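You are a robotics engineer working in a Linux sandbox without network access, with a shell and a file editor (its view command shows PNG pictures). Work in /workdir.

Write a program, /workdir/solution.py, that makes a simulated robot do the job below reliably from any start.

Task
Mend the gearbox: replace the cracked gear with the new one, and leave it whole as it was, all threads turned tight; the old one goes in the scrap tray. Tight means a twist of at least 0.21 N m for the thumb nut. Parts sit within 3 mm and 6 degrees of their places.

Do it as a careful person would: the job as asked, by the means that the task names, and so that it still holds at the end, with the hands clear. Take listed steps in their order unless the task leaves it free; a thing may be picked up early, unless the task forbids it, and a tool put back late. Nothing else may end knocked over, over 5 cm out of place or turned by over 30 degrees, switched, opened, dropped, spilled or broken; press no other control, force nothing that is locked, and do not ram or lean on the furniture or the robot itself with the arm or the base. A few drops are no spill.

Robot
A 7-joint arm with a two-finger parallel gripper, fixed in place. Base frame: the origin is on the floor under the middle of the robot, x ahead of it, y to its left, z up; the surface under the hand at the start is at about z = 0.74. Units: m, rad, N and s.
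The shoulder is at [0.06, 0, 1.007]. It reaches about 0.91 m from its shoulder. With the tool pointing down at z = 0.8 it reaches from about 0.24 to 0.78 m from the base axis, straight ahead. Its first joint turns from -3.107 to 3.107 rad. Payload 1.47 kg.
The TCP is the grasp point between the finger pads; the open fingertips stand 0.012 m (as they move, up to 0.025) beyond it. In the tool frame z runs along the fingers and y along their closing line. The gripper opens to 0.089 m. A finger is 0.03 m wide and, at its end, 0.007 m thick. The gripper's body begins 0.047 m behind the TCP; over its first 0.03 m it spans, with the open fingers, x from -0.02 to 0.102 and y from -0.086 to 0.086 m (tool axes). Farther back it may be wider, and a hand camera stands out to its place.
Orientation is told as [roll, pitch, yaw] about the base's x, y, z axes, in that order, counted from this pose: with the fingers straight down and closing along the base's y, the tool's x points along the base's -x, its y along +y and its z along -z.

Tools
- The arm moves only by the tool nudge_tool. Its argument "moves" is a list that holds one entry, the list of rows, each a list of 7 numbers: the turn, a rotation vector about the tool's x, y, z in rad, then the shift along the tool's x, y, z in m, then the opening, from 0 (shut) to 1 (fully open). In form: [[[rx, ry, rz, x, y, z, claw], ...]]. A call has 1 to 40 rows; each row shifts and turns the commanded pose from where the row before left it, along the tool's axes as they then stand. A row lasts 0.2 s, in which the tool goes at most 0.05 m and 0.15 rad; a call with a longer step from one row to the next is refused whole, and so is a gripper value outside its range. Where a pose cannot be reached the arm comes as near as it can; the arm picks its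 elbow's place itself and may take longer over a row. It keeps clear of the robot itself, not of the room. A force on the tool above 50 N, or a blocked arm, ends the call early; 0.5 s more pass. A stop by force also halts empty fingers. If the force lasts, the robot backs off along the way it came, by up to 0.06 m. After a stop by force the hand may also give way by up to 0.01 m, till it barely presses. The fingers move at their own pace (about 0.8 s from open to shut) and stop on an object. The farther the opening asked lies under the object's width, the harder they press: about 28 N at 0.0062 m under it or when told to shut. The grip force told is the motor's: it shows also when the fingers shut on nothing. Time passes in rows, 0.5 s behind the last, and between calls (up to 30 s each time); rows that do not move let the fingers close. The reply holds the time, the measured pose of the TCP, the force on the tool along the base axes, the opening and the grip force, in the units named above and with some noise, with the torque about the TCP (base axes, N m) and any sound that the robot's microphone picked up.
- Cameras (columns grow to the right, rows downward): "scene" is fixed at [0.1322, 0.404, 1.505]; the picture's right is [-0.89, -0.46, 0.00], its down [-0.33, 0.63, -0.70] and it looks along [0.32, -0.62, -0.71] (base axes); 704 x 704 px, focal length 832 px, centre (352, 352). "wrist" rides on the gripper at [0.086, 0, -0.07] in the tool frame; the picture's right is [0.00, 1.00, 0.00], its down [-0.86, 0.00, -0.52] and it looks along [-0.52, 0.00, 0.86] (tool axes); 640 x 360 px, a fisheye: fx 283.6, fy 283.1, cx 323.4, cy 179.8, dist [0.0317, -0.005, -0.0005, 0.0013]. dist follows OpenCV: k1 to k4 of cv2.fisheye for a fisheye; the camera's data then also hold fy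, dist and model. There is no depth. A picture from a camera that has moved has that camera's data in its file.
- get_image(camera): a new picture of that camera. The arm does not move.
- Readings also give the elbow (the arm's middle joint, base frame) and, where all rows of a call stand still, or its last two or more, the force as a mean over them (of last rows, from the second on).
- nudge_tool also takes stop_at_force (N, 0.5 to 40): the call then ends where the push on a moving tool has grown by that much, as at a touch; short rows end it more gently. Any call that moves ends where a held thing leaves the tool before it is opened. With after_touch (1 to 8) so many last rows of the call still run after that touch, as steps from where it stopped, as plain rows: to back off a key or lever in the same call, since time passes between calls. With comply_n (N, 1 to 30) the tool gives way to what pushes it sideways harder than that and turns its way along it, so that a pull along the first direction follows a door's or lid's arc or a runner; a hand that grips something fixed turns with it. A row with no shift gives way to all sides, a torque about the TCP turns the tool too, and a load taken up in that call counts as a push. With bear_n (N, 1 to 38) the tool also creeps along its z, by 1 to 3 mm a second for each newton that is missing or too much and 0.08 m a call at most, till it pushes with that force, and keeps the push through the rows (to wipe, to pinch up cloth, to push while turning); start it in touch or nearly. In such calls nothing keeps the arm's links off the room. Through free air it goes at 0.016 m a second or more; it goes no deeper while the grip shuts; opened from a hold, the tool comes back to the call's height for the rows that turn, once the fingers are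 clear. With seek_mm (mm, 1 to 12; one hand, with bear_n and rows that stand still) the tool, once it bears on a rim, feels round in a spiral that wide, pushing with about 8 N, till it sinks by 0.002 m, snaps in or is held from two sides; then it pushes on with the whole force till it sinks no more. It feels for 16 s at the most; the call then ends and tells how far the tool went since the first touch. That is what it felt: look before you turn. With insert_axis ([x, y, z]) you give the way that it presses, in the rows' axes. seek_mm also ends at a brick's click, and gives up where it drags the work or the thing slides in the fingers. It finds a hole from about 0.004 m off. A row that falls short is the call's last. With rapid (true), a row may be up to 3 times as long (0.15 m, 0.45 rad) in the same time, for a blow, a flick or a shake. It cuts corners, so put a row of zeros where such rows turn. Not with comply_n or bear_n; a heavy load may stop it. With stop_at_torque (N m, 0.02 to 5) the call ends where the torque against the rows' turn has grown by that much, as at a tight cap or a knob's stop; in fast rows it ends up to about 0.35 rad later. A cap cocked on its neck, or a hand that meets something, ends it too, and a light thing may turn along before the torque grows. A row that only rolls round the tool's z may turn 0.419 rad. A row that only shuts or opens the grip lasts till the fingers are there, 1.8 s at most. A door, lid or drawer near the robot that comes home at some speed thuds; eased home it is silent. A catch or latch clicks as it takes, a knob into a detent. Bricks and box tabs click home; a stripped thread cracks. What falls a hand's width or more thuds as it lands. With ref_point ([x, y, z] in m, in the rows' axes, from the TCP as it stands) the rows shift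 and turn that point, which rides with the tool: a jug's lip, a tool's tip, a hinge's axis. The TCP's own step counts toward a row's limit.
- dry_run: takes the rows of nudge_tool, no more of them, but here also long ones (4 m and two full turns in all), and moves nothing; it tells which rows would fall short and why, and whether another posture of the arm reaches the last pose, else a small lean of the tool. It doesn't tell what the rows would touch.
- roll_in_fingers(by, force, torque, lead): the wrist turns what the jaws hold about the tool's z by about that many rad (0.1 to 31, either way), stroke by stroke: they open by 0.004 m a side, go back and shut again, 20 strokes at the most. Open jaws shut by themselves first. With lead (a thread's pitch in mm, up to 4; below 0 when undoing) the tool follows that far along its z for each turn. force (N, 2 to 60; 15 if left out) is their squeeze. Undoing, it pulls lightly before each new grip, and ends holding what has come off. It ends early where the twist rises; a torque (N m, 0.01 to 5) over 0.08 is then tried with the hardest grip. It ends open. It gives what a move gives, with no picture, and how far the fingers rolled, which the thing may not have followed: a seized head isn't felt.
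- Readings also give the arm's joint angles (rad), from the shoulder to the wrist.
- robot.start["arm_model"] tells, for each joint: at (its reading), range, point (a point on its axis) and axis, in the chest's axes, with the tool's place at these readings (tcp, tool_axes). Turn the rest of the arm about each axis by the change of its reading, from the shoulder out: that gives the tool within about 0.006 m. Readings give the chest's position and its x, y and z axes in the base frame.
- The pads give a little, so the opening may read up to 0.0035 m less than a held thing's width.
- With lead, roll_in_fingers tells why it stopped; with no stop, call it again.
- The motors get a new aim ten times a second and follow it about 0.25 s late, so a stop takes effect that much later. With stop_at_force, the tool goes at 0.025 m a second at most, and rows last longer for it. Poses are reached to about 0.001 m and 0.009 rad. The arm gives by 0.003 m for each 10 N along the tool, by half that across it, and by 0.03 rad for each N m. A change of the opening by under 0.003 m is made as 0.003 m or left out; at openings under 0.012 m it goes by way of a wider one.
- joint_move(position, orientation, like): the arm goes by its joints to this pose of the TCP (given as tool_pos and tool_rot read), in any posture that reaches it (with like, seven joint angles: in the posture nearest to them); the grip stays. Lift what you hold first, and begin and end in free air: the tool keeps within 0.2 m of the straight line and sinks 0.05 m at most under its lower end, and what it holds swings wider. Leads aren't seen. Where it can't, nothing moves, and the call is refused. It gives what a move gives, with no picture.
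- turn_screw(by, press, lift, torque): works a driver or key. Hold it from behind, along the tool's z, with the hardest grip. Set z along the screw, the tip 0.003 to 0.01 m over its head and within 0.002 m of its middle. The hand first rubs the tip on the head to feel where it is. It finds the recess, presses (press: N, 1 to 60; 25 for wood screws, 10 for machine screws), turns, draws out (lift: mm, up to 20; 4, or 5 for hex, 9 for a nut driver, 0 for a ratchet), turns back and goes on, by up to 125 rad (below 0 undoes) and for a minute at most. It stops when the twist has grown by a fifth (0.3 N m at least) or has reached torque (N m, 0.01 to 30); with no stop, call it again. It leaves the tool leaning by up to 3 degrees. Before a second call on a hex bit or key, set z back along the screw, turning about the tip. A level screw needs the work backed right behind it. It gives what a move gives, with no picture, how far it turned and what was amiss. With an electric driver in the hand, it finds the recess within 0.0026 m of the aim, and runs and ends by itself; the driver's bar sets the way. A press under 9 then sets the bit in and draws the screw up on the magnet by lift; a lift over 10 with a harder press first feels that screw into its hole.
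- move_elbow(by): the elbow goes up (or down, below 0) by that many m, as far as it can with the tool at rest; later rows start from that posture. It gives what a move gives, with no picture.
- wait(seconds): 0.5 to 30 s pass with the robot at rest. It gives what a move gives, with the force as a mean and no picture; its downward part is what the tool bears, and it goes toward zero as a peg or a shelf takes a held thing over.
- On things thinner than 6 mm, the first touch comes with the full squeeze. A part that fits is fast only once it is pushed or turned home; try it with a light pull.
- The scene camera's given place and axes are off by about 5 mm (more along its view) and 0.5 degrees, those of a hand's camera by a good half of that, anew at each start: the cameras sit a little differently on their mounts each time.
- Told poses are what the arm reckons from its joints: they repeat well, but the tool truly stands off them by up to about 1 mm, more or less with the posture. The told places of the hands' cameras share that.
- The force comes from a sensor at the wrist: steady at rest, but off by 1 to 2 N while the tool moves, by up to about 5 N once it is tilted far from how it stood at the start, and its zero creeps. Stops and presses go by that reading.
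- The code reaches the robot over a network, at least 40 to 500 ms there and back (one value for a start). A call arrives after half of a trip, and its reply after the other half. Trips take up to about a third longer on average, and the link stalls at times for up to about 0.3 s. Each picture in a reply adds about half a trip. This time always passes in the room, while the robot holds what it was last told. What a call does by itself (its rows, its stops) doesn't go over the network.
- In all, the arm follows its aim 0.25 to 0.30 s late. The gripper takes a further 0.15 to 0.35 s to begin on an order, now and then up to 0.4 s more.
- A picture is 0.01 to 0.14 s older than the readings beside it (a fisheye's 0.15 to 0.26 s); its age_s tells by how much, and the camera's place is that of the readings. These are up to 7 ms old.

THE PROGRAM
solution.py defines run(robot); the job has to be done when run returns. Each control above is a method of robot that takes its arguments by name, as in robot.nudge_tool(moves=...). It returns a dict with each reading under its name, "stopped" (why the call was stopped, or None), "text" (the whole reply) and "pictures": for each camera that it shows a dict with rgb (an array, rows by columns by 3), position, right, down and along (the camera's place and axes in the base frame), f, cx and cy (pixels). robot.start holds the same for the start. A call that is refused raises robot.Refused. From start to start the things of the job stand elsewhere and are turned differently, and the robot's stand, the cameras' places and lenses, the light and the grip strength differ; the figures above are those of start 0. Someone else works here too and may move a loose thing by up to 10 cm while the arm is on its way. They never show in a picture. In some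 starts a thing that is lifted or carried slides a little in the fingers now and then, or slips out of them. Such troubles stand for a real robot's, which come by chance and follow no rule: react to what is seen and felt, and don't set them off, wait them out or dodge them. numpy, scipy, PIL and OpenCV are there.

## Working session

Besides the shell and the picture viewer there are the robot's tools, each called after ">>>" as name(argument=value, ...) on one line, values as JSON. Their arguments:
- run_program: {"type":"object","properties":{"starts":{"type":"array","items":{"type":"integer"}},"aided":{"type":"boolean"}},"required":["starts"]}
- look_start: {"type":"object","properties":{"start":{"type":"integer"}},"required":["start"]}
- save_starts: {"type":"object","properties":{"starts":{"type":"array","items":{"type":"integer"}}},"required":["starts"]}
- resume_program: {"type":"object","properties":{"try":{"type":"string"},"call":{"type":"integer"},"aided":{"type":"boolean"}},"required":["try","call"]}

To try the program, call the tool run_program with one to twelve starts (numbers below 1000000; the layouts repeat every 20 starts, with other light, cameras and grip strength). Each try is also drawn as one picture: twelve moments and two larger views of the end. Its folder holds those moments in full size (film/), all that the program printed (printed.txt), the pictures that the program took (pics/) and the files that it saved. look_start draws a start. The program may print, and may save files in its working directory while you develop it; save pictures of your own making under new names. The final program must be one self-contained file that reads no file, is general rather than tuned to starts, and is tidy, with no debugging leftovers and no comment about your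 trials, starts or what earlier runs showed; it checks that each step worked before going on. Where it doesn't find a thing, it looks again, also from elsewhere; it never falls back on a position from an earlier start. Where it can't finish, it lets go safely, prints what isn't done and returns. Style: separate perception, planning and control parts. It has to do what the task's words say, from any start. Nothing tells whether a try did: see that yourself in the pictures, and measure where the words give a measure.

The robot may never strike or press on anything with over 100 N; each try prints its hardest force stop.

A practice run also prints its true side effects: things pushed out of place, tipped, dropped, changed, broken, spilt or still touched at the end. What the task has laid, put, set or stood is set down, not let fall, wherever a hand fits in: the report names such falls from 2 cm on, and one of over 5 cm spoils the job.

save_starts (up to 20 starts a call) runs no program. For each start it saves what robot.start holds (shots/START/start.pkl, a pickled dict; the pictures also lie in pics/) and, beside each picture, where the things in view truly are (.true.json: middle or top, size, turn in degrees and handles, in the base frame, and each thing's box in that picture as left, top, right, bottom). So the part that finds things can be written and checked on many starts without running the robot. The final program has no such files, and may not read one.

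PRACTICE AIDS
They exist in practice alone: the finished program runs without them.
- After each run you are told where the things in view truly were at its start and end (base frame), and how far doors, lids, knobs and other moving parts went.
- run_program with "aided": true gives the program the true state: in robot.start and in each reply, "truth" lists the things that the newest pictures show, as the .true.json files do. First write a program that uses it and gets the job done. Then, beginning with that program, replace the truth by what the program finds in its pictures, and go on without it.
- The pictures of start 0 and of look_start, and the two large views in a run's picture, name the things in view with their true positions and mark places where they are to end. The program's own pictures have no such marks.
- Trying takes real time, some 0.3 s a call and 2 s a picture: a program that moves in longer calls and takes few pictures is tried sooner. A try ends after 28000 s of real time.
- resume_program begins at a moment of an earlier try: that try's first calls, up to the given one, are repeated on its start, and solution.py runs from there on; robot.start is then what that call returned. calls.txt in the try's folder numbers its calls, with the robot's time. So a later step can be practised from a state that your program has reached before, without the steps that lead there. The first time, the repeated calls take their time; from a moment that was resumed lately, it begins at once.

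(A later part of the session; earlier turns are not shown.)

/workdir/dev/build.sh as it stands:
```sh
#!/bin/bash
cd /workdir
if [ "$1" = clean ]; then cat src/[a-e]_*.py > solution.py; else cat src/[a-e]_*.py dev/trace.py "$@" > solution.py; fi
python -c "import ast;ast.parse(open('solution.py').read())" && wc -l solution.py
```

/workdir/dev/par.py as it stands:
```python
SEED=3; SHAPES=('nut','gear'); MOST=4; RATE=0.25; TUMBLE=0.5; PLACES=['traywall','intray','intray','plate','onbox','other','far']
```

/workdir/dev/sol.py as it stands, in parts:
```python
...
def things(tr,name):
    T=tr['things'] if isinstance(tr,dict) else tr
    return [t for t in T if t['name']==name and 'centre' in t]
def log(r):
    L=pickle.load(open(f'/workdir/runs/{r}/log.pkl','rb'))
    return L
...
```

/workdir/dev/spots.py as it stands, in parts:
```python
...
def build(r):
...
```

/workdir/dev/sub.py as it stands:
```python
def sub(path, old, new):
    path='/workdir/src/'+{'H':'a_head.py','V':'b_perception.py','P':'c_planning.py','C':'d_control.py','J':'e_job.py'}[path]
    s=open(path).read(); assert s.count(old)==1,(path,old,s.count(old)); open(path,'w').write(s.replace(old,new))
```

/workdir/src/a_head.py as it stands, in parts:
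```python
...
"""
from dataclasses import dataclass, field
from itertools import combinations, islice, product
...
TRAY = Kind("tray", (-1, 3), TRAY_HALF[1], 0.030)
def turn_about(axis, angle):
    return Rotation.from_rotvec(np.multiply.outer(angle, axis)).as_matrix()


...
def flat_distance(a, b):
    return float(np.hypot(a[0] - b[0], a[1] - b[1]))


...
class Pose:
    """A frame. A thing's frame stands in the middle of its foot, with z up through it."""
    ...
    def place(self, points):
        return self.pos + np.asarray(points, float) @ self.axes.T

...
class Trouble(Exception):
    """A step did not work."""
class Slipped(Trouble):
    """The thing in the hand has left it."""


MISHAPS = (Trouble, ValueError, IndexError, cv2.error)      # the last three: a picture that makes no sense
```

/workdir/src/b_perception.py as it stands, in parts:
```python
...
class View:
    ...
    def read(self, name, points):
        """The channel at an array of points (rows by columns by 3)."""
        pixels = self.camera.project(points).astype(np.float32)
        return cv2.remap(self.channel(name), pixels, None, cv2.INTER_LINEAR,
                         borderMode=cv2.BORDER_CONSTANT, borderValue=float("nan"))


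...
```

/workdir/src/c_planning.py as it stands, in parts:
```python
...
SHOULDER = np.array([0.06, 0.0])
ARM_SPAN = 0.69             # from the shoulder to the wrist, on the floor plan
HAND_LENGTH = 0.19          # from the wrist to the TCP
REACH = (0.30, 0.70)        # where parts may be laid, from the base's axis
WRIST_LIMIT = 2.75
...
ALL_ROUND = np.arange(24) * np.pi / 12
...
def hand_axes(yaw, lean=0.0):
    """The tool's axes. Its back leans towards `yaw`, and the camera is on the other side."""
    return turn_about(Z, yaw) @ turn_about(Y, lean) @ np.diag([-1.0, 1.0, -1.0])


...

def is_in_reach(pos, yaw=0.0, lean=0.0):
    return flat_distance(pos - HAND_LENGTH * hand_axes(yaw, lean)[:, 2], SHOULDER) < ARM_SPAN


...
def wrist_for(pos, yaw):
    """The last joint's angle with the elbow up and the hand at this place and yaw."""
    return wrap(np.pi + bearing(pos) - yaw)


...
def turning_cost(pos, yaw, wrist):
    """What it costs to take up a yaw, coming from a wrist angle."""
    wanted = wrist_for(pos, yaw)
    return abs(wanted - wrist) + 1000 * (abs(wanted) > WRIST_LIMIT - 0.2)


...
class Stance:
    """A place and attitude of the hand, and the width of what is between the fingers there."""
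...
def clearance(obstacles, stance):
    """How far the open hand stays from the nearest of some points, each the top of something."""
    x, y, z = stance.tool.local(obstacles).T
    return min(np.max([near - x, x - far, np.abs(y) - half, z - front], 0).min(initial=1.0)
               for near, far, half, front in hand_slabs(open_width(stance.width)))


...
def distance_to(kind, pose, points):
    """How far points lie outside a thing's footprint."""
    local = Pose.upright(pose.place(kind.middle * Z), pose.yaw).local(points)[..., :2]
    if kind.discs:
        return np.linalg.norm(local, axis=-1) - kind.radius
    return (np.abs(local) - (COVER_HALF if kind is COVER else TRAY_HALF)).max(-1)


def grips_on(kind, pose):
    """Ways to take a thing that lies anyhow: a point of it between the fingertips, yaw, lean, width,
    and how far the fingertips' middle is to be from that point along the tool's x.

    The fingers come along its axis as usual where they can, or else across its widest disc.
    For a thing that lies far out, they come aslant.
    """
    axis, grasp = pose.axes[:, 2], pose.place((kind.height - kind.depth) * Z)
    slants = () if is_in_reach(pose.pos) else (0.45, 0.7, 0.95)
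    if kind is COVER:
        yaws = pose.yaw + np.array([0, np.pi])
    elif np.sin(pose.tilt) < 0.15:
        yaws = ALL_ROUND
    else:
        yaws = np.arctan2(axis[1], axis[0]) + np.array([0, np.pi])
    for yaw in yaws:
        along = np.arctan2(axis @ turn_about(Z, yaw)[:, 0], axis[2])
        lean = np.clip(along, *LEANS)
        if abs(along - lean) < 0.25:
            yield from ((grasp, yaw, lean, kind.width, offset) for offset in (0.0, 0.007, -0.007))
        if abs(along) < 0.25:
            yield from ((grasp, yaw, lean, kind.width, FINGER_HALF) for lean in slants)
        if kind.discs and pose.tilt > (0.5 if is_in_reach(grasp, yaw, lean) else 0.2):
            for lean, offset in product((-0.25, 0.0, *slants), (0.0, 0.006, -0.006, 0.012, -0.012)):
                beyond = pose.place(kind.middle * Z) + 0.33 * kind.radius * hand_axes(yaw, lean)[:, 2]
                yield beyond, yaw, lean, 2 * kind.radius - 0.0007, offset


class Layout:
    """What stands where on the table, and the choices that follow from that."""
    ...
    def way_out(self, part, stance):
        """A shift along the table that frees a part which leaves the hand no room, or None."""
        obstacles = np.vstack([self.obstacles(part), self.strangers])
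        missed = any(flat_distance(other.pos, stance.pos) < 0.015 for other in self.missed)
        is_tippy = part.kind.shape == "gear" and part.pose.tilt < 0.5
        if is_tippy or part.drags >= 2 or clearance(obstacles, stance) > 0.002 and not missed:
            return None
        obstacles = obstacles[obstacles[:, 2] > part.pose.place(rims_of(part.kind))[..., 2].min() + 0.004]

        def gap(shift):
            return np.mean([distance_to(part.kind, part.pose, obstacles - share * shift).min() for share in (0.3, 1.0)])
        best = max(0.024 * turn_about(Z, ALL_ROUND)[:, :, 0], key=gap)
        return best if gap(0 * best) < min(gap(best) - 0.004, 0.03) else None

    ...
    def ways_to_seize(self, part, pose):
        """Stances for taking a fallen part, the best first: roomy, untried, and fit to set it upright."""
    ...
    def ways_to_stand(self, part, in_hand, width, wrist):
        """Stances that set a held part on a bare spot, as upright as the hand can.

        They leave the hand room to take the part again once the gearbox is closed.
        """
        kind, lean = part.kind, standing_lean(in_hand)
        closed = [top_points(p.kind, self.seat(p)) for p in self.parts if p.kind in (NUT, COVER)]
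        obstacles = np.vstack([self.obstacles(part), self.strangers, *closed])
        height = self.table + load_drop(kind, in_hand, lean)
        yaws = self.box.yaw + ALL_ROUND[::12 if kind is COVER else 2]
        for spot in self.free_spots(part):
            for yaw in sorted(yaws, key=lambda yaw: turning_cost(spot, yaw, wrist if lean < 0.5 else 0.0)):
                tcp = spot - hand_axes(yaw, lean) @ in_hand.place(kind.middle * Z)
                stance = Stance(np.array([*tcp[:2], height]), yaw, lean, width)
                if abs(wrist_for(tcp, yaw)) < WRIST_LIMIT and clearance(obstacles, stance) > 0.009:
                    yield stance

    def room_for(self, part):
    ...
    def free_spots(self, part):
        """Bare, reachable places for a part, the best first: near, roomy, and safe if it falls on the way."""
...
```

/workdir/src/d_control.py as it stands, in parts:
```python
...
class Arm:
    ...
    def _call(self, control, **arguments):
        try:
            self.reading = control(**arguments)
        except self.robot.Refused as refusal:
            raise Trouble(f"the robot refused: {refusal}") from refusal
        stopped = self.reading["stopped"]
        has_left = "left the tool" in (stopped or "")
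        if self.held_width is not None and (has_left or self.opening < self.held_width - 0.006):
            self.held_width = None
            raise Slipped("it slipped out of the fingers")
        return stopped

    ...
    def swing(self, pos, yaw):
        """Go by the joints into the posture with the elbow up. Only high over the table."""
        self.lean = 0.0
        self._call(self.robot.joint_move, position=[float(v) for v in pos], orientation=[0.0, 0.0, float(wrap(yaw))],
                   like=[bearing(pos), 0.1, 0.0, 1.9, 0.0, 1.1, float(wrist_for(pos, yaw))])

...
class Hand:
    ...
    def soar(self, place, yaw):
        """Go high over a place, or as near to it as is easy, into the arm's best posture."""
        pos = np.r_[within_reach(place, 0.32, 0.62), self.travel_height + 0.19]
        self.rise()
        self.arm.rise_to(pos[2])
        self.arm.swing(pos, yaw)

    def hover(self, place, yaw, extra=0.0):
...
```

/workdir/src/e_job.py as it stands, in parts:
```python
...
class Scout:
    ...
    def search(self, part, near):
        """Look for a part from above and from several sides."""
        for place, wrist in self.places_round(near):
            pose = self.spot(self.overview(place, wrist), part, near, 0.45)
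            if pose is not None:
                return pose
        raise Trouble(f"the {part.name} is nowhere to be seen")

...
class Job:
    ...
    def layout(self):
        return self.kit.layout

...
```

```bash
cd /workdir; sed -n 455,476p runs/026_start16/trace.txt | cut -c1-330; echo ...; sed -n 528,534p runs/026_start16/trace.txt | cut -c1-300; grep -n "no way there" runs/026_start16/trace.txt | head -2; n=$(grep -n "no way there" runs/026_start16/trace.txt | head -1 | cut -d: -f1); sed -n $((n-8)),$((n))p runs/026_start16/trace.txt | cut -c1-300
```

```text
        . fit_pose(P([224.1, 445.8, 739.5] 0.807 t0.0), [[0.022, 0.0, 0.0], [0.0, 0.022, 0.0]], [[0.0, 0.0, 0.15]]) -> [P([206.5, 430.5, 739.5] 0.785 t0.0), [0.7251]]
        . fit_pose(P([224.1, 445.8, 739.5] 0.807 t0.0), [[0.022, 0.0, 0.0], [0.0, 0.022, 0.0]], [[0.0, 0.0, 0.15]]) -> [P([220.4, 443.3, 739.5] 0.821 t0.0), [0.8836]]
        . fit_pose(P([224.1, 445.8, 739.5] 0.807 t0.0), [[0.022, 0.0, 0.0], [0.0, 0.022, 0.0]], [[0.0, 0.0, 0.15]]) -> [P([225.2, 443.0, 739.5] 0.872 t0.0), [0.8066]]
    > work_free(nut at the new gear)
      > seize(nut at the new gear, list20)
        > take_up_first(list20)
          #198 dry_run 'None'
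          #199 10r  t370 p[198.7, 295.3, 891.9] r[-0.002, 0.0, -0.164] F[0.0, 0.2, 0.0] Tz0.0 w0.0888 q1.2 -0.4 -0.1 2.7 -0.0 0.9 -1.8  
          #200 6r  t372 p[133.6, 331.8, 861.5] r[0.003, 0.005, 0.265] F[0.2, 0.1, 0.1] Tz0.01 w0.0888 q1.4 -0.3 -0.0 2.7 0.0 0.8 -2.1  
          #201 4r  t374 p[133.7, 332.1, 861.5] r[-0.004, -0.255, 0.262] F[-0.5, 0.1, 0.0] Tz0.0 w0.0888 q1.3 -0.3 0.2 2.7 -0.3 0.7 -1.7  
        < take_up_first S([133.3, 332.0, 773.1] y0.27 l-0.25 w0.029)
        #202 1r  t376 p[133.8, 332.1, 861.5] r[-0.004, -0.255, 0.262] F[-0.39, 0.03, 0.05] Tz0.0 w0.0445 q1.3 -0.3 0.2 2.7 -0.3 0.7 -1.7  
        #203 23r {'stop_at_force': 6.0} t381 p[132.9, 331.9, 774.2] r[-0.004, -0.255, 0.262] F[-0.3, 0.1, 0.1] Tz0.0 w0.0445 q1.2 -0.0 0.2 2.8 -0.7 0.4 -1.4  
        #204 1r  t383 p[132.9, 331.9, 774.3] r[-0.004, -0.255, 0.262] F[-0.3, 0.14, 0.3] Tz0.0 w0.0300 q1.2 -0.0 0.2 2.8 -0.7 0.4 -1.4  
        > carry(nut at the new gear, 0.8375)
          #205 20r {'stop_at_force': 10} t388 p[133.4, 332.2, 873.7] r[-0.004, -0.255, 0.262] F[-0.3, 0.1, -0.6] Tz-0.02 w0.0300 q1.3 -0.4 0.2 2.7 -0.3 0.7 -1.7  
          #206 4r  t389 p[134.1, 332.7, 873.7] r[-0.002, 0.0, 0.262] F[0.1, 0.2, -0.6] Tz-0.01 w0.0300 q1.3 -0.3 0.0 2.6 0.0 0.8 -2.1  
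      > park()
        > take_up_first(generator)
          #207 dry_run 'row 2, 3, 4 (row 2: the arm is stretched; short by 0.001 m and 0.768 rad; no clear posture reaches t'
          #208 dry_run 'row 2, 3, 4 (row 2: the arm is stretched; short by 0.0 m and 0.82 rad; no clear posture reaches the '
          #209 dry_run 'row 2, 3, 4 (row 2: the arm is stretched; short by 0.0 m and 0.803 rad; no clear posture reaches the'
...
          #261 dry_run 'row 2, 3, 4 (row 2: the arm is stretched; short by 0.001 m and 0.611 rad; no clear posture reaches t'
          #262 dry_run 'row 2, 3, 4 (row 2: the arm is stretched; short by 0.001 m and 0.942 rad; no clear posture reaches t'
          #263 dry_run 'row 2, 3, 4 (row 2: the arm is stretched; short by 0.001 m and 0.419 rad; no clear posture reaches t'
          #264 dry_run 'row 2, 3, 4 (row 2: the arm is stretched; short by 0.0 m and 0.908 rad; no clear posture reaches the'
          #265 dry_run 'row 2, 3, 4 (row 2: the arm is stretched; short by 0.001 m and 0.628 rad; no clear posture reaches t'
          #266 dry_run 'row 2, 3, 4 (row 2: the arm is stretched; short by 0.0 m and 0.96 rad; no clear posture reaches the '
          !! Trouble('the hand cannot get there')
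1733:            !! Trouble('the robot refused: it found no way there; nothing moved')
1734:          !! Trouble('the robot refused: it found no way there; nothing moved')
          . find_fallen(nut, [0.0943, 0.3231], 0.3000, Surroundings) -> None
        > overview([-0.1046, 0.3442], 2.0000)
          > soar([-0.0446, 0.3453], -3.1248)
            #1230 joint_move {'position': [-0.04460692565410615, 0.3452552646227639, 1.0519999999999998], 'orientation': [0.0, 0.0, -3.124788782864674], 'like': [1.8649887599926467, 0.1, 0.0, 1.9, 0.0, 1.1, 1.8481848892675288]} t943 p[-44.5, 345.3, 1051.8] r[-0.002, 0.002, -3.126] F[0.5, 0.2, 0.0] T
          #1231 PIC 52 wrist
        < overview View
        > overview([-0.1046, 0.3442], 0.0000)
          > soar([-0.1305, 0.3984], -1.1248)
            !! Trouble('the robot refused: it found no way there; nothing moved')
```

```bash
cd /workdir; sed -n 890,924p runs/026_start14/trace.txt | cut -c1-220
```

```text
        . fit_pose(P([307.3, 583.9, 740.0] 2.366 t0.0), [[0.022, 0.0, 0.0], [0.0, 0.022, 0.0]], [[0.0, 0.0, 0.15]]) -> [P([308.4, 579.8, 740.0] 2.333 t0.0), [0.6509]]
    > work_free(new gear)
      > retrieve(cracked gear)
      > pick_up(cracked gear, 1.8774)
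        #396 1r  t701 p[390.2, 534.2, 892.0] r[0.0, -0.002, 2.283] F[-0.16, 0.39, -0.05] Tz-0.01 w0.0325 q1.1 0.6 -0.1 1.4 0.0 1.1 1.9  
        #397 3r  t702 p[390.3, 533.6, 891.8] r[-0.003, -0.005, 3.123] F[-0.6, 0.1, 0.0] Tz-0.01 w0.0325 q0.9 0.6 0.1 1.4 -0.1 1.1 1.1  
        #398 7r  t704 p[300.8, 583.4, 862.3] r[0.005, 0.0, -2.621] F[-0.3, -0.1, -0.3] Tz0.0 w0.0325 q1.0 0.7 0.2 1.4 -0.1 1.1 0.7  
        > sight(cracked gear)
          #399 PIC 55 wrist
          . fit_pose(P([301.2, 583.3, 744.0] 0.000 t0.0), [[0.005, 0.0, 0.0], [0.0, 0.005, 0.0]], []) -> [P([300.7, 582.8, 744.0] 0.000 t0.0), [0.4054, 0.9337]]
          > spot(View, cracked gear, [0.3012, 0.5833, 0.744], 0.1600)
          > search(cracked gear, [0.3012, 0.5833, 0.744])
            > overview([0.3012, 0.5833], -1.6000)
              > soar([0.2451, 0.6046], -0.3629)
                #400 8r  t707 p[300.9, 582.9, 1052.3] r[-0.005, 0.004, -2.623] F[-0.2, 0.0, -0.1] Tz-0.01 w0.0325 q1.1 0.6 0.2 0.9 -0.1 1.6 0.7  
                #401 joint_move {'position': [0.23294253502758908, 0.5745761702115051, 1.0525], 'orientation': [0.0, 0.0, -0.36290357338278234], 'like': [1.278430160961355, 0.1, 0.0, 1.9, 0.0, 1.1, -1.5002589192456561]} 
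              #402 PIC 56 wrist
            < overview View
            > spot(View, cracked gear, [0.3012, 0.5833, 0.744], 0.4500)
              . fit_pose(P([301.2, 581.3, 740.0] 0.000 t0.0), [[0.008, 0.0, 0.0], [0.0, 0.008, 0.0]], []) -> [P([303.5, 582.5, 740.0] 0.000 t0.0), [0.7054, 0.9321]]
              . fit_pose(P([11.2, 349.3, 740.0] 0.000 t0.0), [[0.008, 0.0, 0.0], [0.0, 0.008, 0.0]], []) -> [P([2.9, 346.8, 740.0] 0.000 t0.0), [0.3280, 0.7552]]
              . fit_pose(P([291.2, 159.3, 740.0] 0.000 t0.0), [[0.008, 0.0, 0.0], [0.0, 0.008, 0.0]], []) -> [P([293.2, 151.2, 740.0] 0.000 t0.0), [0.2411, 0.7102]]
              . fit_pose(P([197.2, 161.3, 740.0] 0.000 t0.0), [[0.008, 0.0, 0.0], [0.0, 0.008, 0.0]], []) -> [P([193.7, 163.6, 740.0] 0.000 t0.0), [0.1768, 0.3999]]
              . fit_pose(P([163.2, 293.3, 740.0] 0.000 t0.0), [[0.008, 0.0, 0.0], [0.0, 0.008, 0.0]], []) -> [P([153.8, 300.7, 740.0] 0.000 t0.0), [0.3231, 0.5448]]
              . fit_pose(P([195.2, 261.3, 740.0] 0.000 t0.0), [[0.008, 0.0, 0.0], [0.0, 0.008, 0.0]], []) -> [P([189.3, 262.7, 740.0] 0.000 t0.0), [0.2768, 0.8120]]
            < spot P([303.5, 582.5, 740.0] 0.000 t0.0)
          < search P([303.5, 582.5, 740.0] 0.000 t0.0)
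        < sight False
        #403 1r  t712 p[233.0, 574.7, 1052.5] r[-0.004, 0.002, -0.363] F[-0.21, 0.27, 0.01] Tz0.0 w0.0325 q1.3 0.5 0.0 1.2 -0.0 1.5 -1.5  
        #404 4r  t714 p[233.2, 574.9, 1052.8] r[0.0, 0.002, -1.765] F[-0.3, 0.3, -0.1] Tz0.0 w0.0325 q1.4 0.5 -0.1 1.2 0.1 1.5 -0.1  
        #405 9r  t716 p[303.2, 581.7, 861.9] r[0.005, -0.004, -2.613] F[-0.4, 0.1, 0.0] Tz-0.01 w0.0325 q1.4 0.7 -0.3 1.4 0.2 1.1 0.5  
        > sight(cracked gear)
          #406 PIC 57 wrist
          . fit_pose(P([303.5, 582.5, 740.0] 0.000 t0.0), [[0.005, 0.0, 0.0], [0.0, 0.005, 0.0]], []) -> [P([298.6, 581.6, 740.0] 0.000 t0.0), [0.3827, 0.9631]]
          > spot(View, cracked gear, [0.3035, 0.5825, 0.74], 0.1600)
```

```bash
cd /workdir; python - <<'E'
exec(open('/workdir/dev/sol.py').read())
import re
rows=[]
for f in sorted(glob.glob('runs/0[12]*_start*/trace.txt')):
    L=open(f).read().split('\n'); fails=0
    for l in L:
        if '> take_up_first' in l: fails=0
        if 'dry_run' in l and "'None'" not in l: fails+=1
        m=re.search(r'< take_up_first S\(\[(.*?)\] y(\S+) l(\S+) w',l)
        if m and float(m.group(3))>0.5:
            p=np.array(eval(m.group(1)))/1e3; y,le=float(m.group(2)),float(m.group(3))
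            w=p-HAND_LENGTH*hand_axes(y,le)[:,2]
            rows.append((round(flat_distance(w,SHOULDER),3),round(flat_distance(p,SHOULDER),3),le,round(wrist_for(p,y),2),fails))
rows.sort(); print(len(rows)); 
for r in rows[:25]+rows[-4:]: print(r)
s=pickle.load(open(glob.glob('shots/*/start.pkl')[0],'rb')); print(s['arm_model'])
E
```

```text
120
(0.185, 0.364, 1.25, -0.09, 6)
(0.193, 0.296, 1.25, -0.68, 2)
(0.197, 0.369, 1.25, -0.23, 0)
(0.206, 0.379, 1.25, 0.21, 0)
(0.207, 0.37, 1.25, 0.32, 1)
(0.207, 0.38, 1.25, 0.21, 0)
(0.208, 0.382, 1.25, 0.19, 0)
(0.209, 0.383, 1.25, 0.19, 0)
(0.209, 0.383, 1.25, 0.2, 0)
(0.209, 0.383, 1.25, 0.2, 0)
(0.209, 0.383, 1.25, 0.2, 0)
(0.209, 0.383, 1.25, 0.2, 0)
(0.21, 0.384, 1.25, 0.19, 0)
(0.21, 0.384, 1.25, 0.19, 0)
(0.21, 0.384, 1.25, 0.19, 0)
(0.21, 0.384, 1.25, 0.19, 0)
(0.21, 0.384, 1.25, 0.2, 0)
(0.215, 0.388, 1.25, -0.21, 0)
(0.215, 0.388, 1.25, -0.21, 0)
(0.215, 0.388, 1.25, -0.21, 0)
(0.217, 0.315, 1.25, 0.73, 2)
(0.218, 0.387, 1.25, -0.26, 0)
(0.218, 0.392, 1.25, -0.21, 0)
(0.219, 0.392, 1.25, -0.21, 0)
(0.221, 0.382, 1.25, -0.35, 1)
(0.622, 0.634, 1.25, 1.36, 43)
(0.63, 0.601, 0.95, 1.64, 0)
(0.646, 0.768, 0.7, -0.09, 0)
(0.658, 0.611, 1.25, -1.7, 7)
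{'at': [1.16745, -0.8423, -0.76149, 2.02004, -0.55275, 1.77099, -2.65988], 'range': [[-3.05433, 3.05433], [-2.02458, 2.05949], [-3.05433, 3.05433], [-0.05236, 3.15905], [-3.05433, 3.05433], [-1.65806, 3.10669], [-3.05433, 3.05433]], 'point': [[0.06, 0.0, 0.0], [0.06, 0.0, 0.0], [-0.0258, -0.2011, 0.1951], [0.0174, -0.192, 0.2234], [0.3224, -0.0789, 0.3556], [0.3224, -0.0789, 0.3556], [0.3897, -0.0438, 0.2585]], 'axis': [[0.0, 0.0, 1.0], [-0.9197, 0.3926, 0.0], [-0.2929, -0.6863, 0.6657], [-0.4853, 0.7066, 0.5149], [0.8693, 0.4533, 0.1973], [-0.4624, 0.8867, 0.0003], [-0.0015, -0.0004, -1.0]], 'slides': [False, False, False, False, False, False, False], 'tcp': [0.3894, -0.0439, 0.1087], 'tool_axes': [[-1.0, 0.001, 0.0015], [0.001, 1.0, -0.0004], [-0.0015, -0.0004, -1.0]]}
```

```bash
cd /workdir; cat > /tmp/e.py <<'E'
exec(open('/workdir/dev/sub.py').read())
sub('P','''ARM_SPAN = 0.69             # from the shoulder to the wrist, on the floor plan
''','''ARM_SPAN = (0.21, 0.69)     # from the shoulder to the wrist, on the floor plan
''')
sub('P','''def is_in_reach(pos, yaw=0.0, lean=0.0):
    return flat_distance(pos - HAND_LENGTH * hand_axes(yaw, lean)[:, 2], SHOULDER) < ARM_SPAN
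''','''def arm_span(pos, yaw, lean):
    return flat_distance(pos - HAND_LENGTH * hand_axes(yaw, lean)[:, 2], SHOULDER)


def is_in_reach(pos, yaw=0.0, lean=0.0):
    return arm_span(pos, yaw, lean) < ARM_SPAN[1]
''')
sub('P','''        for spot in self.free_spots(part):
            for yaw in sorted(yaws, key=lambda yaw: turning_cost(spot, yaw, wrist if lean < 0.5 else 0.0)):
                tcp = spot - hand_axes(yaw, lean) @ in_hand.place(kind.middle * Z)
                stance = Stance(np.array([*tcp[:2], height]), yaw, lean, width)
                if abs(wrist_for(tcp, yaw)) < WRIST_LIMIT and clearance(obstacles, stance) > 0.009:
                    yield stance
''','''        wrist, limit = (wrist, WRIST_LIMIT) if lean < 0.5 else (0.0, 0.8)
        for spot in self.free_spots(part):
            for yaw in sorted(yaws, key=lambda yaw: turning_cost(spot, yaw, wrist)):
                tcp = spot - hand_axes(yaw, lean) @ in_hand.place(kind.middle * Z)
                stance = Stance(np.array([*tcp[:2], height]), yaw, lean, width)
                if (abs(wrist_for(tcp, yaw)) < limit and arm_span(tcp, yaw, lean) > ARM_SPAN[0]
                        and clearance(obstacles, stance) > 0.009):
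                    yield stance
''')
sub('H','''    """The thing in the hand has left it."""
''','''    """The thing in the hand has left it."""


class Refusal(Trouble):
    """The robot would not make a move, and stands where it stood."""
''')
sub('H','from dataclasses import','from contextlib import suppress\nfrom dataclasses import')
sub('C','raise Trouble(f"the robot refused','raise Refusal(f"the robot refused')
sub('C','''        """Go high over a place, or as near to it as is easy, into the arm's best posture."""''','''        """Go high up; then, if there is a way, over or near a place and into the arm's best posture."""''')
sub('C','''        self.arm.swing(pos, yaw)
''','''        with suppress(Refusal):
            self.arm.swing(pos, yaw)
''')
E
python /tmp/e.py; grep -n "ARM_SPAN" src/*.py dev/*.py; cat dev/spots.py | head -30
echo "SEED=4; SHAPES=('nut','nut','gear'); MOST=4; RATE=0.3; TUMBLE=0.7; PLACES=['traywall','plate','plate','onbox','other','far']" > dev/par.py; dev/build.sh dev/par.py dev/inject2.py
```

```text
src/c_planning.py:7:ARM_SPAN = (0.21, 0.69)     # from the shoulder to the wrist, on the floor plan
src/c_planning.py:41:    return arm_span(pos, yaw, lean) < ARM_SPAN[1]
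src/c_planning.py:308:                if (abs(wrist_for(tcp, yaw)) < limit and arm_span(tcp, yaw, lean) > ARM_SPAN[0]
exec(open('/workdir/dev/sol.py').read())
import types
def build(r):
    L=log(r); e=next(e for e in L if e['box']); box=Pose.upright(e['box'][0],e['box'][1])
    views=[view_of({**x,'mount':e['mount']}) for x in L[1:4]]
    kit=Kit(); kit.table=box.pos[2]
    for part in (kit.new,kit.tray):
        part.pose=[p for v in views for p in find_all(v,part.kind,kit.table,box.pos,0.42)][0]
    kit.layout=Layout(box,TableMap(views,box),kit.parts)
    for p in kit.parts:
        if p.mounted: kit.layout.mount(p)
    return kit,views
def draw(r):
    kit,views=build(r); lay=kit.layout
    for part in eval(os.environ.get('ORDER','(kit.cover,kit.green,kit.blue,*kit.nuts)')): lay.reserve_spot(part)
    g=lay.map.grid; im=np.zeros(g.shape[:2]+(3,),np.uint8); im[lay.map.seen]=70; im[lay.map.bare]=170; im[lay.clutter>0]=(120,70,70)
    cols={'nut':(255,200,0),'gear':(0,160,0),'cover':(120,220,255),'tray':(200,0,0)}
    for p in kit.parts:
        if p.mounted: im[distance_to(p.kind,p.pose,g)<0]=30
        else: im[distance_to(p.kind,p.pose,g)<0]=(255,90,0) if p.kind is NEW else cols['tray']
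    for p,pose in lay.spots.items(): im[distance_to(p.kind,pose,g)<0]=cols[p.kind.shape]
    im=cv2.resize(np.ascontiguousarray(im[::-1,::-1]),None,fx=1.5,fy=1.5,interpolation=cv2.INTER_NEAREST); cv2.putText(im,r[4:],(4,14),0,0.5,(255,255,0),1); return im
if __name__=='__main__':
    import os
    last={}
    for d in sorted(glob.glob('/workdir/runs/0[12]*_start*')):
        r=d.split('/')[-1]
        if int(r[:3])>=15 and os.path.exists(d+'/log.pkl'): last[int(r.split('start')[1])%20]=r
    from multiprocessing import Pool
    with Pool(2) as P: ims=P.map(draw,[last[k] for k in sorted(last)])
2125 solution.py
```

>>> run_program(starts=[16,17,19,8,2], aided=true)

```text
start 16: the program ran to its end; ended at 1417 s after 712 calls; force stops 0; side effects: none; picture: runs/027_start16/film.png
truly, at the start (base frame, m): new gear middle [0.513, 0.318, 0.762], turned 118.0 degrees; blue gear middle [0.38, 0.366, 0.784], turned -45.0 degrees; green gear middle [0.41, 0.337, 0.789], turned -45.0 degrees; acrylic cover middle [0.38, 0.366, 0.806], turned -45.0 degrees; thumb nut middle [0.315, 0.431, 0.818], turned -45.0 degrees; thumb nut middle [0.445, 0.301, 0.818], turned -45.0 degrees; cracked gear middle [0.351, 0.396, 0.779], turned -45.0 degrees; scrap tray top [0.222, 0.447, 0.744], turned -133.0 degrees; scrap tray middle [0.222, 0.447, 0.755], turned -133.0 degrees
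truly, at the end (base frame, m): new gear middle [0.351, 0.396, 0.779], turned 105.0 degrees; blue gear middle [0.381, 0.367, 0.784], turned 47.0 degrees; green gear middle [0.41, 0.337, 0.789], turned -45.0 degrees; acrylic cover middle [0.381, 0.367, 0.806], turned -45.0 degrees; thumb nut middle [0.315, 0.431, 0.818], turned -78.0 degrees; thumb nut middle [0.445, 0.301, 0.818], turned -6.0 degrees; cracked gear middle [0.223, 0.448, 0.766], turned -178.0 degrees; scrap tray top [0.222, 0.447, 0.744], turned -133.0 degrees; scrap tray middle [0.222, 0.447, 0.755], turned -133.0 degrees; gearbox leaflet middle [0.643, 0.549, 0.873], turned -54.0 degrees
inject nut at the new gear other tumble
Trouble at 'take off the nut at the new gear': it slipped out of the fingers
inject cracked gear onbox tumble
Trouble at 'put the cracked gear in the tray': it slipped out of the fingers
inject cracked gear far 
Trouble at 'put the cracked gear in the tray': it slipped out of the fingers
inject blue gear onbox tumble
Trouble at 'fit the blue gear': it slipped out of the fingers
The gearbox is mended.
clock 1416.1 calls 712 pics 95

start 17: the program ran to its end; ended at 1271 s after 668 calls; force stops 0; side effects: none; picture: runs/027_start17/film.png
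truly, at the start (base frame, m): new gear middle [0.438, -0.312, 0.762], turned -163.0 degrees; blue gear middle [0.478, -0.06, 0.784], turned -90.0 degrees; green gear middle [0.478, -0.102, 0.789], turned -90.0 degrees; acrylic cover middle [0.478, -0.06, 0.806], turned -90.0 degrees; thumb nut middle [0.478, 0.032, 0.818], turned -90.0 degrees; thumb nut middle [0.478, -0.152, 0.818], turned -90.0 degrees; cracked gear middle [0.478, -0.018, 0.779], turned -90.0 degrees; scrap tray top [0.528, 0.2, 0.744], turned -90.0 degrees; gearbox leaflet middle [0.724, -0.068, 0.873], turned -90.0 degrees
truly, at the end (base frame, m): new gear middle [0.478, -0.018, 0.779], turned -132.0 degrees; blue gear middle [0.478, -0.06, 0.784], turned -167.0 degrees; green gear middle [0.478, -0.102, 0.789], turned 112.0 degrees; acrylic cover middle [0.478, -0.061, 0.806], turned -90.0 degrees; thumb nut middle [0.478, 0.032, 0.818], turned -70.0 degrees; thumb nut middle [0.478, -0.152, 0.818], turned 10.0 degrees; cracked gear middle [0.529, 0.199, 0.766], turned -60.0 degrees; scrap tray top [0.528, 0.2, 0.744], turned -90.0 degrees; scrap tray middle [0.528, 0.2, 0.755], turned -90.0 degrees; gearbox leaflet middle [0.724, -0.068, 0.873], turned -90.0 degrees
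inject nut at the green gear other tumble
Trouble at 'take off the nut at the green gear': it slipped out of the fingers
inject green gear traywall tumble
Trouble at 'take off the green gear': it slipped out of the fingers
inject blue gear onbox tumble
Trouble at 'fit the blue gear': it slipped out of the fingers
inject green gear far tumble
Trouble at 'fit the green gear': it slipped out of the fingers
The gearbox is mended.
clock 1270.2 calls 668 pics 90

start 19: the program ran to its end; ended at 1132 s after 695 calls; force stops 0; side effects: none; picture: runs/027_start19/film.png
truly, at the start (base frame, m): new gear middle [0.553, -0.316, 0.762], turned 141.0 degrees; blue gear middle [0.478, -0.11, 0.784], turned -90.0 degrees; green gear middle [0.478, -0.152, 0.789], turned -90.0 degrees; acrylic cover middle [0.478, -0.11, 0.806], turned -90.0 degrees; thumb nut middle [0.478, -0.018, 0.818], turned -90.0 degrees; thumb nut middle [0.478, -0.202, 0.818], turned -90.0 degrees; cracked gear middle [0.478, -0.068, 0.779], turned -90.0 degrees; scrap tray top [0.522, 0.07, 0.744], turned 157.0 degrees; scrap tray middle [0.522, 0.07, 0.755], turned 157.0 degrees; gearbox leaflet middle [0.779, -0.124, 0.873], turned -94.0 degrees
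truly, at the end (base frame, m): new gear middle [0.478, -0.068, 0.779], turned 170.0 degrees; blue gear middle [0.478, -0.11, 0.784], turned -90.0 degrees; green gear middle [0.478, -0.152, 0.789], turned -90.0 degrees; acrylic cover middle [0.512, -0.103, 0.805], turned -68.0 degrees; thumb nut middle [0.588, -0.08, 0.749], turned 161.0 degrees; thumb nut middle [0.471, 0.022, 0.752], turned -62.0 degrees; cracked gear middle [0.526, 0.07, 0.766], turned -75.0 degrees; scrap tray top [0.527, 0.073, 0.744], turned 156.0 degrees; scrap tray middle [0.527, 0.073, 0.755], turned 156.0 degrees; gearbox leaflet middle [0.779, -0.124, 0.873], turned -94.0 degrees
inject nut at the green gear traywall tumble
Trouble at 'take off the nut at the green gear': it slipped out of the fingers
inject nut at the green gear plate 
Trouble at 'screw on the nut at the green gear': it slipped out of the fingers
inject nut at the green gear onbox 
Trouble at 'screw on the nut at the green gear': it slipped out of the fingers
inject nut at the green gear plate tumble
Trouble at 'screw on the nut at the green gear': it slipped out of the fingers
Trouble at 'screw on the nut at the green gear': the hand met something on its way down
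Trouble at 'screw on the nut at the green gear': the hand met something on its way down
Trouble at 'screw on the nut at the green gear': the hand met something on its way down
Trouble at 'screw on the nut at the green gear': the hand met something on its way down
Trouble at 'screw on the nut at the green gear': the hand met something on its way down
Trouble at 'screw on the nut at the green gear': the hand met something on its way down
Trouble at 'screw on the nut at the green gear': the hand met something on its way down
Not done: screw on the nut at the green gear; screw on the nut at the new gear; see that the cracked gear is still in the tray
clock 1132.0 calls 695 pics 100

start 8: the program ran to its end; ended at 1746 s after 874 calls; force stops 0; side effects: none; picture: runs/027_start8/film.png
truly, at the start (base frame, m): new gear middle [0.69, 0.236, 0.762], turned 59.0 degrees; blue gear middle [0.416, 0.331, 0.784], turned -45.0 degrees; green gear middle [0.445, 0.301, 0.789], turned -45.0 degrees; acrylic cover middle [0.416, 0.331, 0.806], turned -45.0 degrees; thumb nut middle [0.351, 0.396, 0.818], turned -45.0 degrees; thumb nut middle [0.481, 0.266, 0.818], turned -45.0 degrees; cracked gear middle [0.386, 0.361, 0.779], turned -45.0 degrees; scrap tray top [0.267, 0.55, 0.744], turned -45.0 degrees; scrap tray middle [0.267, 0.55, 0.755], turned -45.0 degrees
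truly, at the end (base frame, m): new gear middle [0.386, 0.36, 0.779], turned 89.0 degrees; blue gear middle [0.415, 0.331, 0.784], turned -129.0 degrees; green gear middle [0.445, 0.302, 0.789], turned -49.0 degrees; acrylic cover middle [0.415, 0.332, 0.806], turned -45.0 degrees; thumb nut middle [0.478, 0.256, 0.836], turned -65.0 degrees; thumb nut middle [0.481, 0.266, 0.819], turned 113.0 degrees; cracked gear middle [0.274, 0.54, 0.766], turned -30.0 degrees; scrap tray top [0.267, 0.55, 0.744], turned -45.0 degrees; scrap tray middle [0.267, 0.55, 0.755], turned -45.0 degrees
inject blue gear onbox tumble
Trouble at 'fit the blue gear': it slipped out of the fingers
inject nut at the green gear far tumble
Trouble at 'screw on the nut at the green gear': it slipped out of the fingers
inject nut at the new gear onbox 
Trouble at 'screw on the nut at the new gear': it slipped out of the fingers
Trouble at 'screw on the nut at the new gear': the nut at the new gear is nowhere to be seen
Trouble at 'screw on the nut at the new gear': the nut at the new gear is nowhere to be seen
Trouble at 'screw on the nut at the new gear': the nut at the new gear is nowhere to be seen
Trouble at 'screw on the nut at the new gear': the nut at the new gear is nowhere to be seen
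Trouble at 'screw on the nut at the new gear': the nut at the new gear is nowhere to be seen
Trouble at 'screw on the nut at the new gear': the nut at the new gear is nowhere to be seen
Trouble at 'screw on the nut at the new gear': the nut at the new gear is nowhere to be seen
Trouble at 'screw on the nut at the new gear': the nut at the new gear is nowhere to be seen
Not done: screw on the nut at the new gear; see that the cracked gear is still in the tray
clock 1745.8 calls 874 pics 212

start 2: the program ran to its end; ended at 1138 s after 726 calls; force stops 0; side effects: none; picture: runs/027_start2/film.png
truly, at the start (base frame, m): new gear middle [0.604, -0.066, 0.762], turned -50.0 degrees; blue gear middle [0.478, -0.16, 0.784], turned -90.0 degrees; green gear middle [0.478, -0.202, 0.789], turned -90.0 degrees; acrylic cover middle [0.478, -0.16, 0.806], turned -90.0 degrees; thumb nut middle [0.478, -0.068, 0.818], turned -90.0 degrees; thumb nut middle [0.478, -0.252, 0.818], turned -90.0 degrees; cracked gear middle [0.478, -0.118, 0.779], turned -90.0 degrees; scrap tray top [0.528, 0.1, 0.744], turned -90.0 degrees
truly, at the end (base frame, m): new gear middle [0.478, -0.118, 0.779], turned -51.0 degrees; blue gear middle [0.478, -0.16, 0.784], turned -60.0 degrees; green gear middle [0.478, -0.202, 0.789], turned -90.0 degrees; acrylic cover middle [0.478, -0.16, 0.806], turned -90.0 degrees; thumb nut middle [0.667, -0.244, 0.749], turned 10.0 degrees; thumb nut middle [0.591, -0.598, 0.754], turned 135.0 degrees; cracked gear middle [0.528, 0.1, 0.766], turned 119.0 degrees; scrap tray top [0.528, 0.1, 0.744], turned -90.0 degrees
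inject nut at the green gear far tumble
Trouble at 'take off the nut at the green gear': it slipped out of the fingers
Trouble at 'take off the nut at the green gear': it slipped out of the fingers
Trouble at 'take off the nut at the green gear': the hand cannot get there
Trouble at 'take off the nut at the green gear': the hand cannot get there
Trouble at 'take off the nut at the green gear': the hand cannot get there
Trouble at 'take off the nut at the green gear': the hand cannot get there
Trouble at 'take off the nut at the green gear': the hand cannot get there
Trouble at 'take off the nut at the green gear': the hand cannot get there
Trouble at 'take off the nut at the green gear': the hand cannot get there
Trouble at 'take off the nut at the green gear': the hand cannot get there
inject nut at the new gear plate 
Trouble at 'take off the nut at the new gear': it slipped out of the fingers
Trouble at 'take off the cover': it slipped out of the fingers
inject cracked gear plate 
Trouble at 'put the cracked gear in the tray': it slipped out of the fingers
inject cracked gear onbox 
Trouble at 'put the cracked gear in the tray': it slipped out of the fingers
Trouble at 'fit the blue gear': the blue gear has slid in the fingers
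Trouble at 'screw on the nut at the green gear': the hand cannot get there
Trouble at 'screw on the nut at the green gear': the hand cannot get there
Trouble at 'screw on the nut at the green gear': the hand cannot get there
Trouble at 'screw on the nut at the green gear': the hand cannot get there
Trouble at 'screw on the nut at the green gear': the hand cannot get there
Trouble at 'screw on the nut at the green gear': the hand cannot get there
Trouble at 'screw on the nut at the green gear': the hand cannot get there
Trouble at 'screw on the nut at the green gear': the hand cannot get there
Not done: screw on the nut at the green gear; screw on the nut at the new gear; see that the cracked gear is still in the tray
clock 1137.8 calls 726 pics 134
```

```bash
cd /workdir; python dev/rec.py 027_start19 900 | cut -c1-150 | head -60; python - <<'E'
exec(open('/workdir/dev/sol.py').read())
L=log('027_start19'); last=None
for i,e in enumerate(L):
    c=[(t['centre'],t['tilt']) for t in things(e['truth'],'acrylic cover')] if e['truth'] else None
    if c and c!=last: print(i,e['tag'],c); last=c
E
```

```text
900     found P([409.2, -238.4, 756.6] 3.062 t180.0)
904     > seize(nut at the green gear, list240)
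910       S([406.7, -242.6, 768.2] y1.05 l-0.25 w0.029)
918     > park()
924       S([397.5, -288.9, 761.6] y2.62 l1.25 w0.030)
927         stop [397.6, -287.5, 766.3]
928         stop [397.4, -287.4, 765.9]
948   pics 57 true ([0.391, -0.282, 0.749], 0)
951     found P([390.0, -282.2, 739.6] 0.003 t0.0)
957     > pick_up(nut at the green gear, -2.7500)
978 INJECT nut at the green gear onbox lean 0.00
990     !! Slipped('it slipped out of the fingers')
1009   pics 62 true ([0.476, -0.081, 0.819], 0)
1012     found P([474.9, -80.8, 810.4] 0.170 t0.0)
1024   pics 65 true ([0.476, -0.081, 0.819], 0)
1027     found P([475.3, -80.5, 809.2] 0.162 t0.0)
1031     > seize(nut at the green gear, list72)
1035       S([475.3, -80.5, 837.7] y2.88 l0.00 w0.029)
1041     > park()
1045       S([587.3, -159.6, 767.8] y3.14 l-0.00 w0.030)
1048         stop [586.5, -159.7, 767.5]
1070   pics 68 true ([0.587, -0.159, 0.749], 0)
1073     found P([586.9, -159.5, 739.6] 0.135 t0.0)
1082     > pick_up(nut at the green gear, -2.7500)
1106 INJECT nut at the green gear plate lean 0.85
1119     !! Slipped('it slipped out of the fingers')
1139   pics 73 true ([0.588, -0.08, 0.749], 0)
1142     found P([478.5, 20.1, 754.2] -1.273 t90.0)
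1154   pics 76 true ([0.481, 0.014, 0.754], 90)
1157     found P([477.7, 20.6, 754.2] -1.257 t90.0)
1167     > drag(nut at the green gear, [-0.0208, 0.012, 0.0])
1171         stop [477.1, 13.1, 792.6]
1186   pics 79 true ([0.471, 0.022, 0.752], 46)
1189     found P([473.0, 28.0, 745.6] -1.803 t44.5)
1199     > seize(nut at the green gear, list23)
1202       S([471.1, 20.2, 773.4] y1.34 l0.00 w0.029)
1204         stop [471.9, 20.8, 793.5]
1205         stop [472.3, 20.0, 793.4]
1206     !! Trouble('the hand met something on its way down')
1226   pics 82 true ([0.471, 0.022, 0.752], 46)
1229     found P([472.1, 28.2, 745.6] -1.622 t44.5)
1239     > seize(nut at the green gear, list23)
1243       S([471.4, 14.2, 773.4] y1.52 l0.00 w0.029)
1245         stop [472.1, 14.8, 793.4]
1246         stop [472.5, 14.9, 793.2]
1247     !! Trouble('the hand met something on its way down')
1267   pics 85 true ([0.471, 0.022, 0.752], 46)
1270     found P([472.5, 27.5, 745.6] -1.733 t44.5)
1280     > seize(nut at the green gear, list23)
1285       S([470.1, 12.8, 775.7] y-1.73 l-0.25 w0.029)
1287         stop [470.6, 14.0, 829.0]
1288         stop [471.4, 13.6, 827.2]
1289         stop [470.9, 13.9, 827.3]
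1290     !! Trouble('the hand met something on its way down')
1311   pics 88 true ([0.471, 0.022, 0.752], 46)
1314     found P([472.4, 27.9, 745.6] -1.718 t44.5)
1324     > seize(nut at the green gear, list23)
1327       S([471.2, 19.9, 773.4] y1.42 l0.00 w0.029)
1329         stop [471.5, 20.1, 793.2]
1330         stop [472.0, 20.0, 793.1]
0 1 [([0.478, -0.11, 0.806], 0)]
29 246 [([0.358, -0.11, 0.744], 0)]
49 382 [([0.478, -0.111, 0.806], 0)]
88 625 [([0.491, -0.109, 0.81], 15)]
97 679 [([0.512, -0.103, 0.805], 16)]
```

```bash
cd /workdir; python dev/rec.py 027_start2 | cut -c1-150 | head -24; python dev/rec.py 027_start8 1200 | cut -c1-150 | head -14
```

```text
231 INJECT nut at the green gear far lean 1.11
245     !! Slipped('it slipped out of the fingers')
265   pics 10 true ([0.606, -0.581, 0.749], 0)
267     found None
268     > search_fallen(nut at the green gear, [0.4866, -0.336, 0.8466])
287     found P([604.7, -579.2, 738.9] -0.017 t0.0)
300   pics 16 true ([0.606, -0.581, 0.749], 0)
303     found P([604.6, -580.5, 738.9] -0.000 t0.0)
307     > seize(nut at the green gear, list10)
314       S([601.5, -577.4, 771.3] y2.36 l0.70 w0.029)
320     !! Slipped('it slipped out of the fingers')
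345   pics 19 true ([0.591, -0.598, 0.754], 90)
348     found P([597.7, -592.3, 753.5] -2.323 t90.0)
352     > seize(nut at the green gear, [])
354     !! Trouble('the hand cannot get there')
373   pics 22 true ([0.591, -0.598, 0.754], 90)
376     found P([597.6, -592.1, 753.5] -2.343 t90.0)
380     > seize(nut at the green gear, [])
382     !! Trouble('the hand cannot get there')
401   pics 25 true ([0.591, -0.598, 0.754], 90)
404     found P([598.0, -593.4, 753.5] -2.443 t90.0)
408     > seize(nut at the green gear, [])
410     !! Trouble('the hand cannot get there')
429   pics 28 true ([0.591, -0.598, 0.754], 90)
1217     found None
1234     found None
1251     found None
1252     !! Trouble('the nut at the new gear is nowhere to be seen')
1270   pics 86 true ([0.481, 0.266, 0.819], 0)
1272     found None
1273     > search_fallen(nut at the new gear, [0.4375, 0.4006, 0.8476])
1291     found None
1308     found None
1327     found None
1344     found None
1361     found None
1362     !! Trouble('the nut at the new gear is nowhere to be seen')
1380   pics 104 true ([0.481, 0.266, 0.819], 0)
```

```bash
cd /workdir; cat > /tmp/e.py <<'E'
exec(open('/workdir/dev/sub.py').read())
sub('P','''        best = max(0.024 * turn_about(Z, ALL_ROUND)[:, :, 0], key=gap)
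''','''        in_tray = any(p.kind is TRAY and distance_to(TRAY, p.pose, part.pose.pos) < 0 for p in self.parts)
        lengths = (0.024,) if in_tray else (0.024, 0.045)
        best = max((length * way for length in lengths for way in turn_about(Z, ALL_ROUND)[:, :, 0]), key=gap)
''')
sub('P','''                yield beyond, yaw, lean, 2 * kind.radius - 0.0007, offset
''','''                yield beyond, yaw, lean, 2 * kind.radius - 0.0007, offset
        if kind.discs and abs(axis[2]) < 0.2:
            yield from ((pose.place(kind.height / 2 * Z), yaw + np.pi / 2, lean, kind.height, 0.0) for lean in slants)
''')
sub('P','''    For a thing that lies far out, they come aslant.
''','''    For a thing that lies far out, they come aslant, and may take it by its two ends.
''')
E
python /tmp/e.py
cat > /tmp/t.py <<'E'
exec(open('/workdir/dev/spots.py').read().split("def draw")[0])
kit,_=build('027_start2'); n=kit.nuts[0]; n.mounted=False
for yaw in np.arange(0,3.2,0.4):
    n.pose=Pose(np.array([.5977,-.5923,.7535]),turn_about(Z,yaw)@turn_about(Y,np.pi/2))
    s=kit.layout.ways_to_seize(n,n.pose); print(round(yaw,1),len(s),s and (s[0].pos*1e3,round(s[0].yaw,2),s[0].lean,s[0].width))
E
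python /tmp/t.py
echo "SEED=5; SHAPES=('nut',); MOST=3; RATE=0.4; TUMBLE=0.8; PLACES=['plate','far','far']" > dev/par.py; dev/build.sh dev/par.py dev/inject2.py
```

```text
0.0 1 (array([ 606.2 , -572.37,  767.75]), np.float64(1.57), 0.95, 0.017)
0.4 2 (array([ 599.38, -574.45,  772.24]), np.float64(1.97), 0.7, 0.017)
0.8 2 (array([ 592.3 , -575.21,  772.24]), np.float64(2.37), 0.7, 0.017)
1.2 2 (array([ 586.07, -578.66,  772.24]), np.float64(2.77), 0.7, 0.017)
1.6 6 (array([ 596.9 , -564.86,  766.55]), np.float64(1.6), 0.95, 0.028900000000000002)
2.0 10 (array([ 586.27, -567.33,  766.55]), np.float64(2.0), 0.95, 0.028900000000000002)
2.4 11 (array([ 577.45, -573.75,  766.55]), np.float64(2.4), 0.95, 0.028900000000000002)
2.8 10 (array([ 571.83, -583.1 ,  766.55]), np.float64(2.8), 0.95, 0.028900000000000002)
2129 solution.py
```

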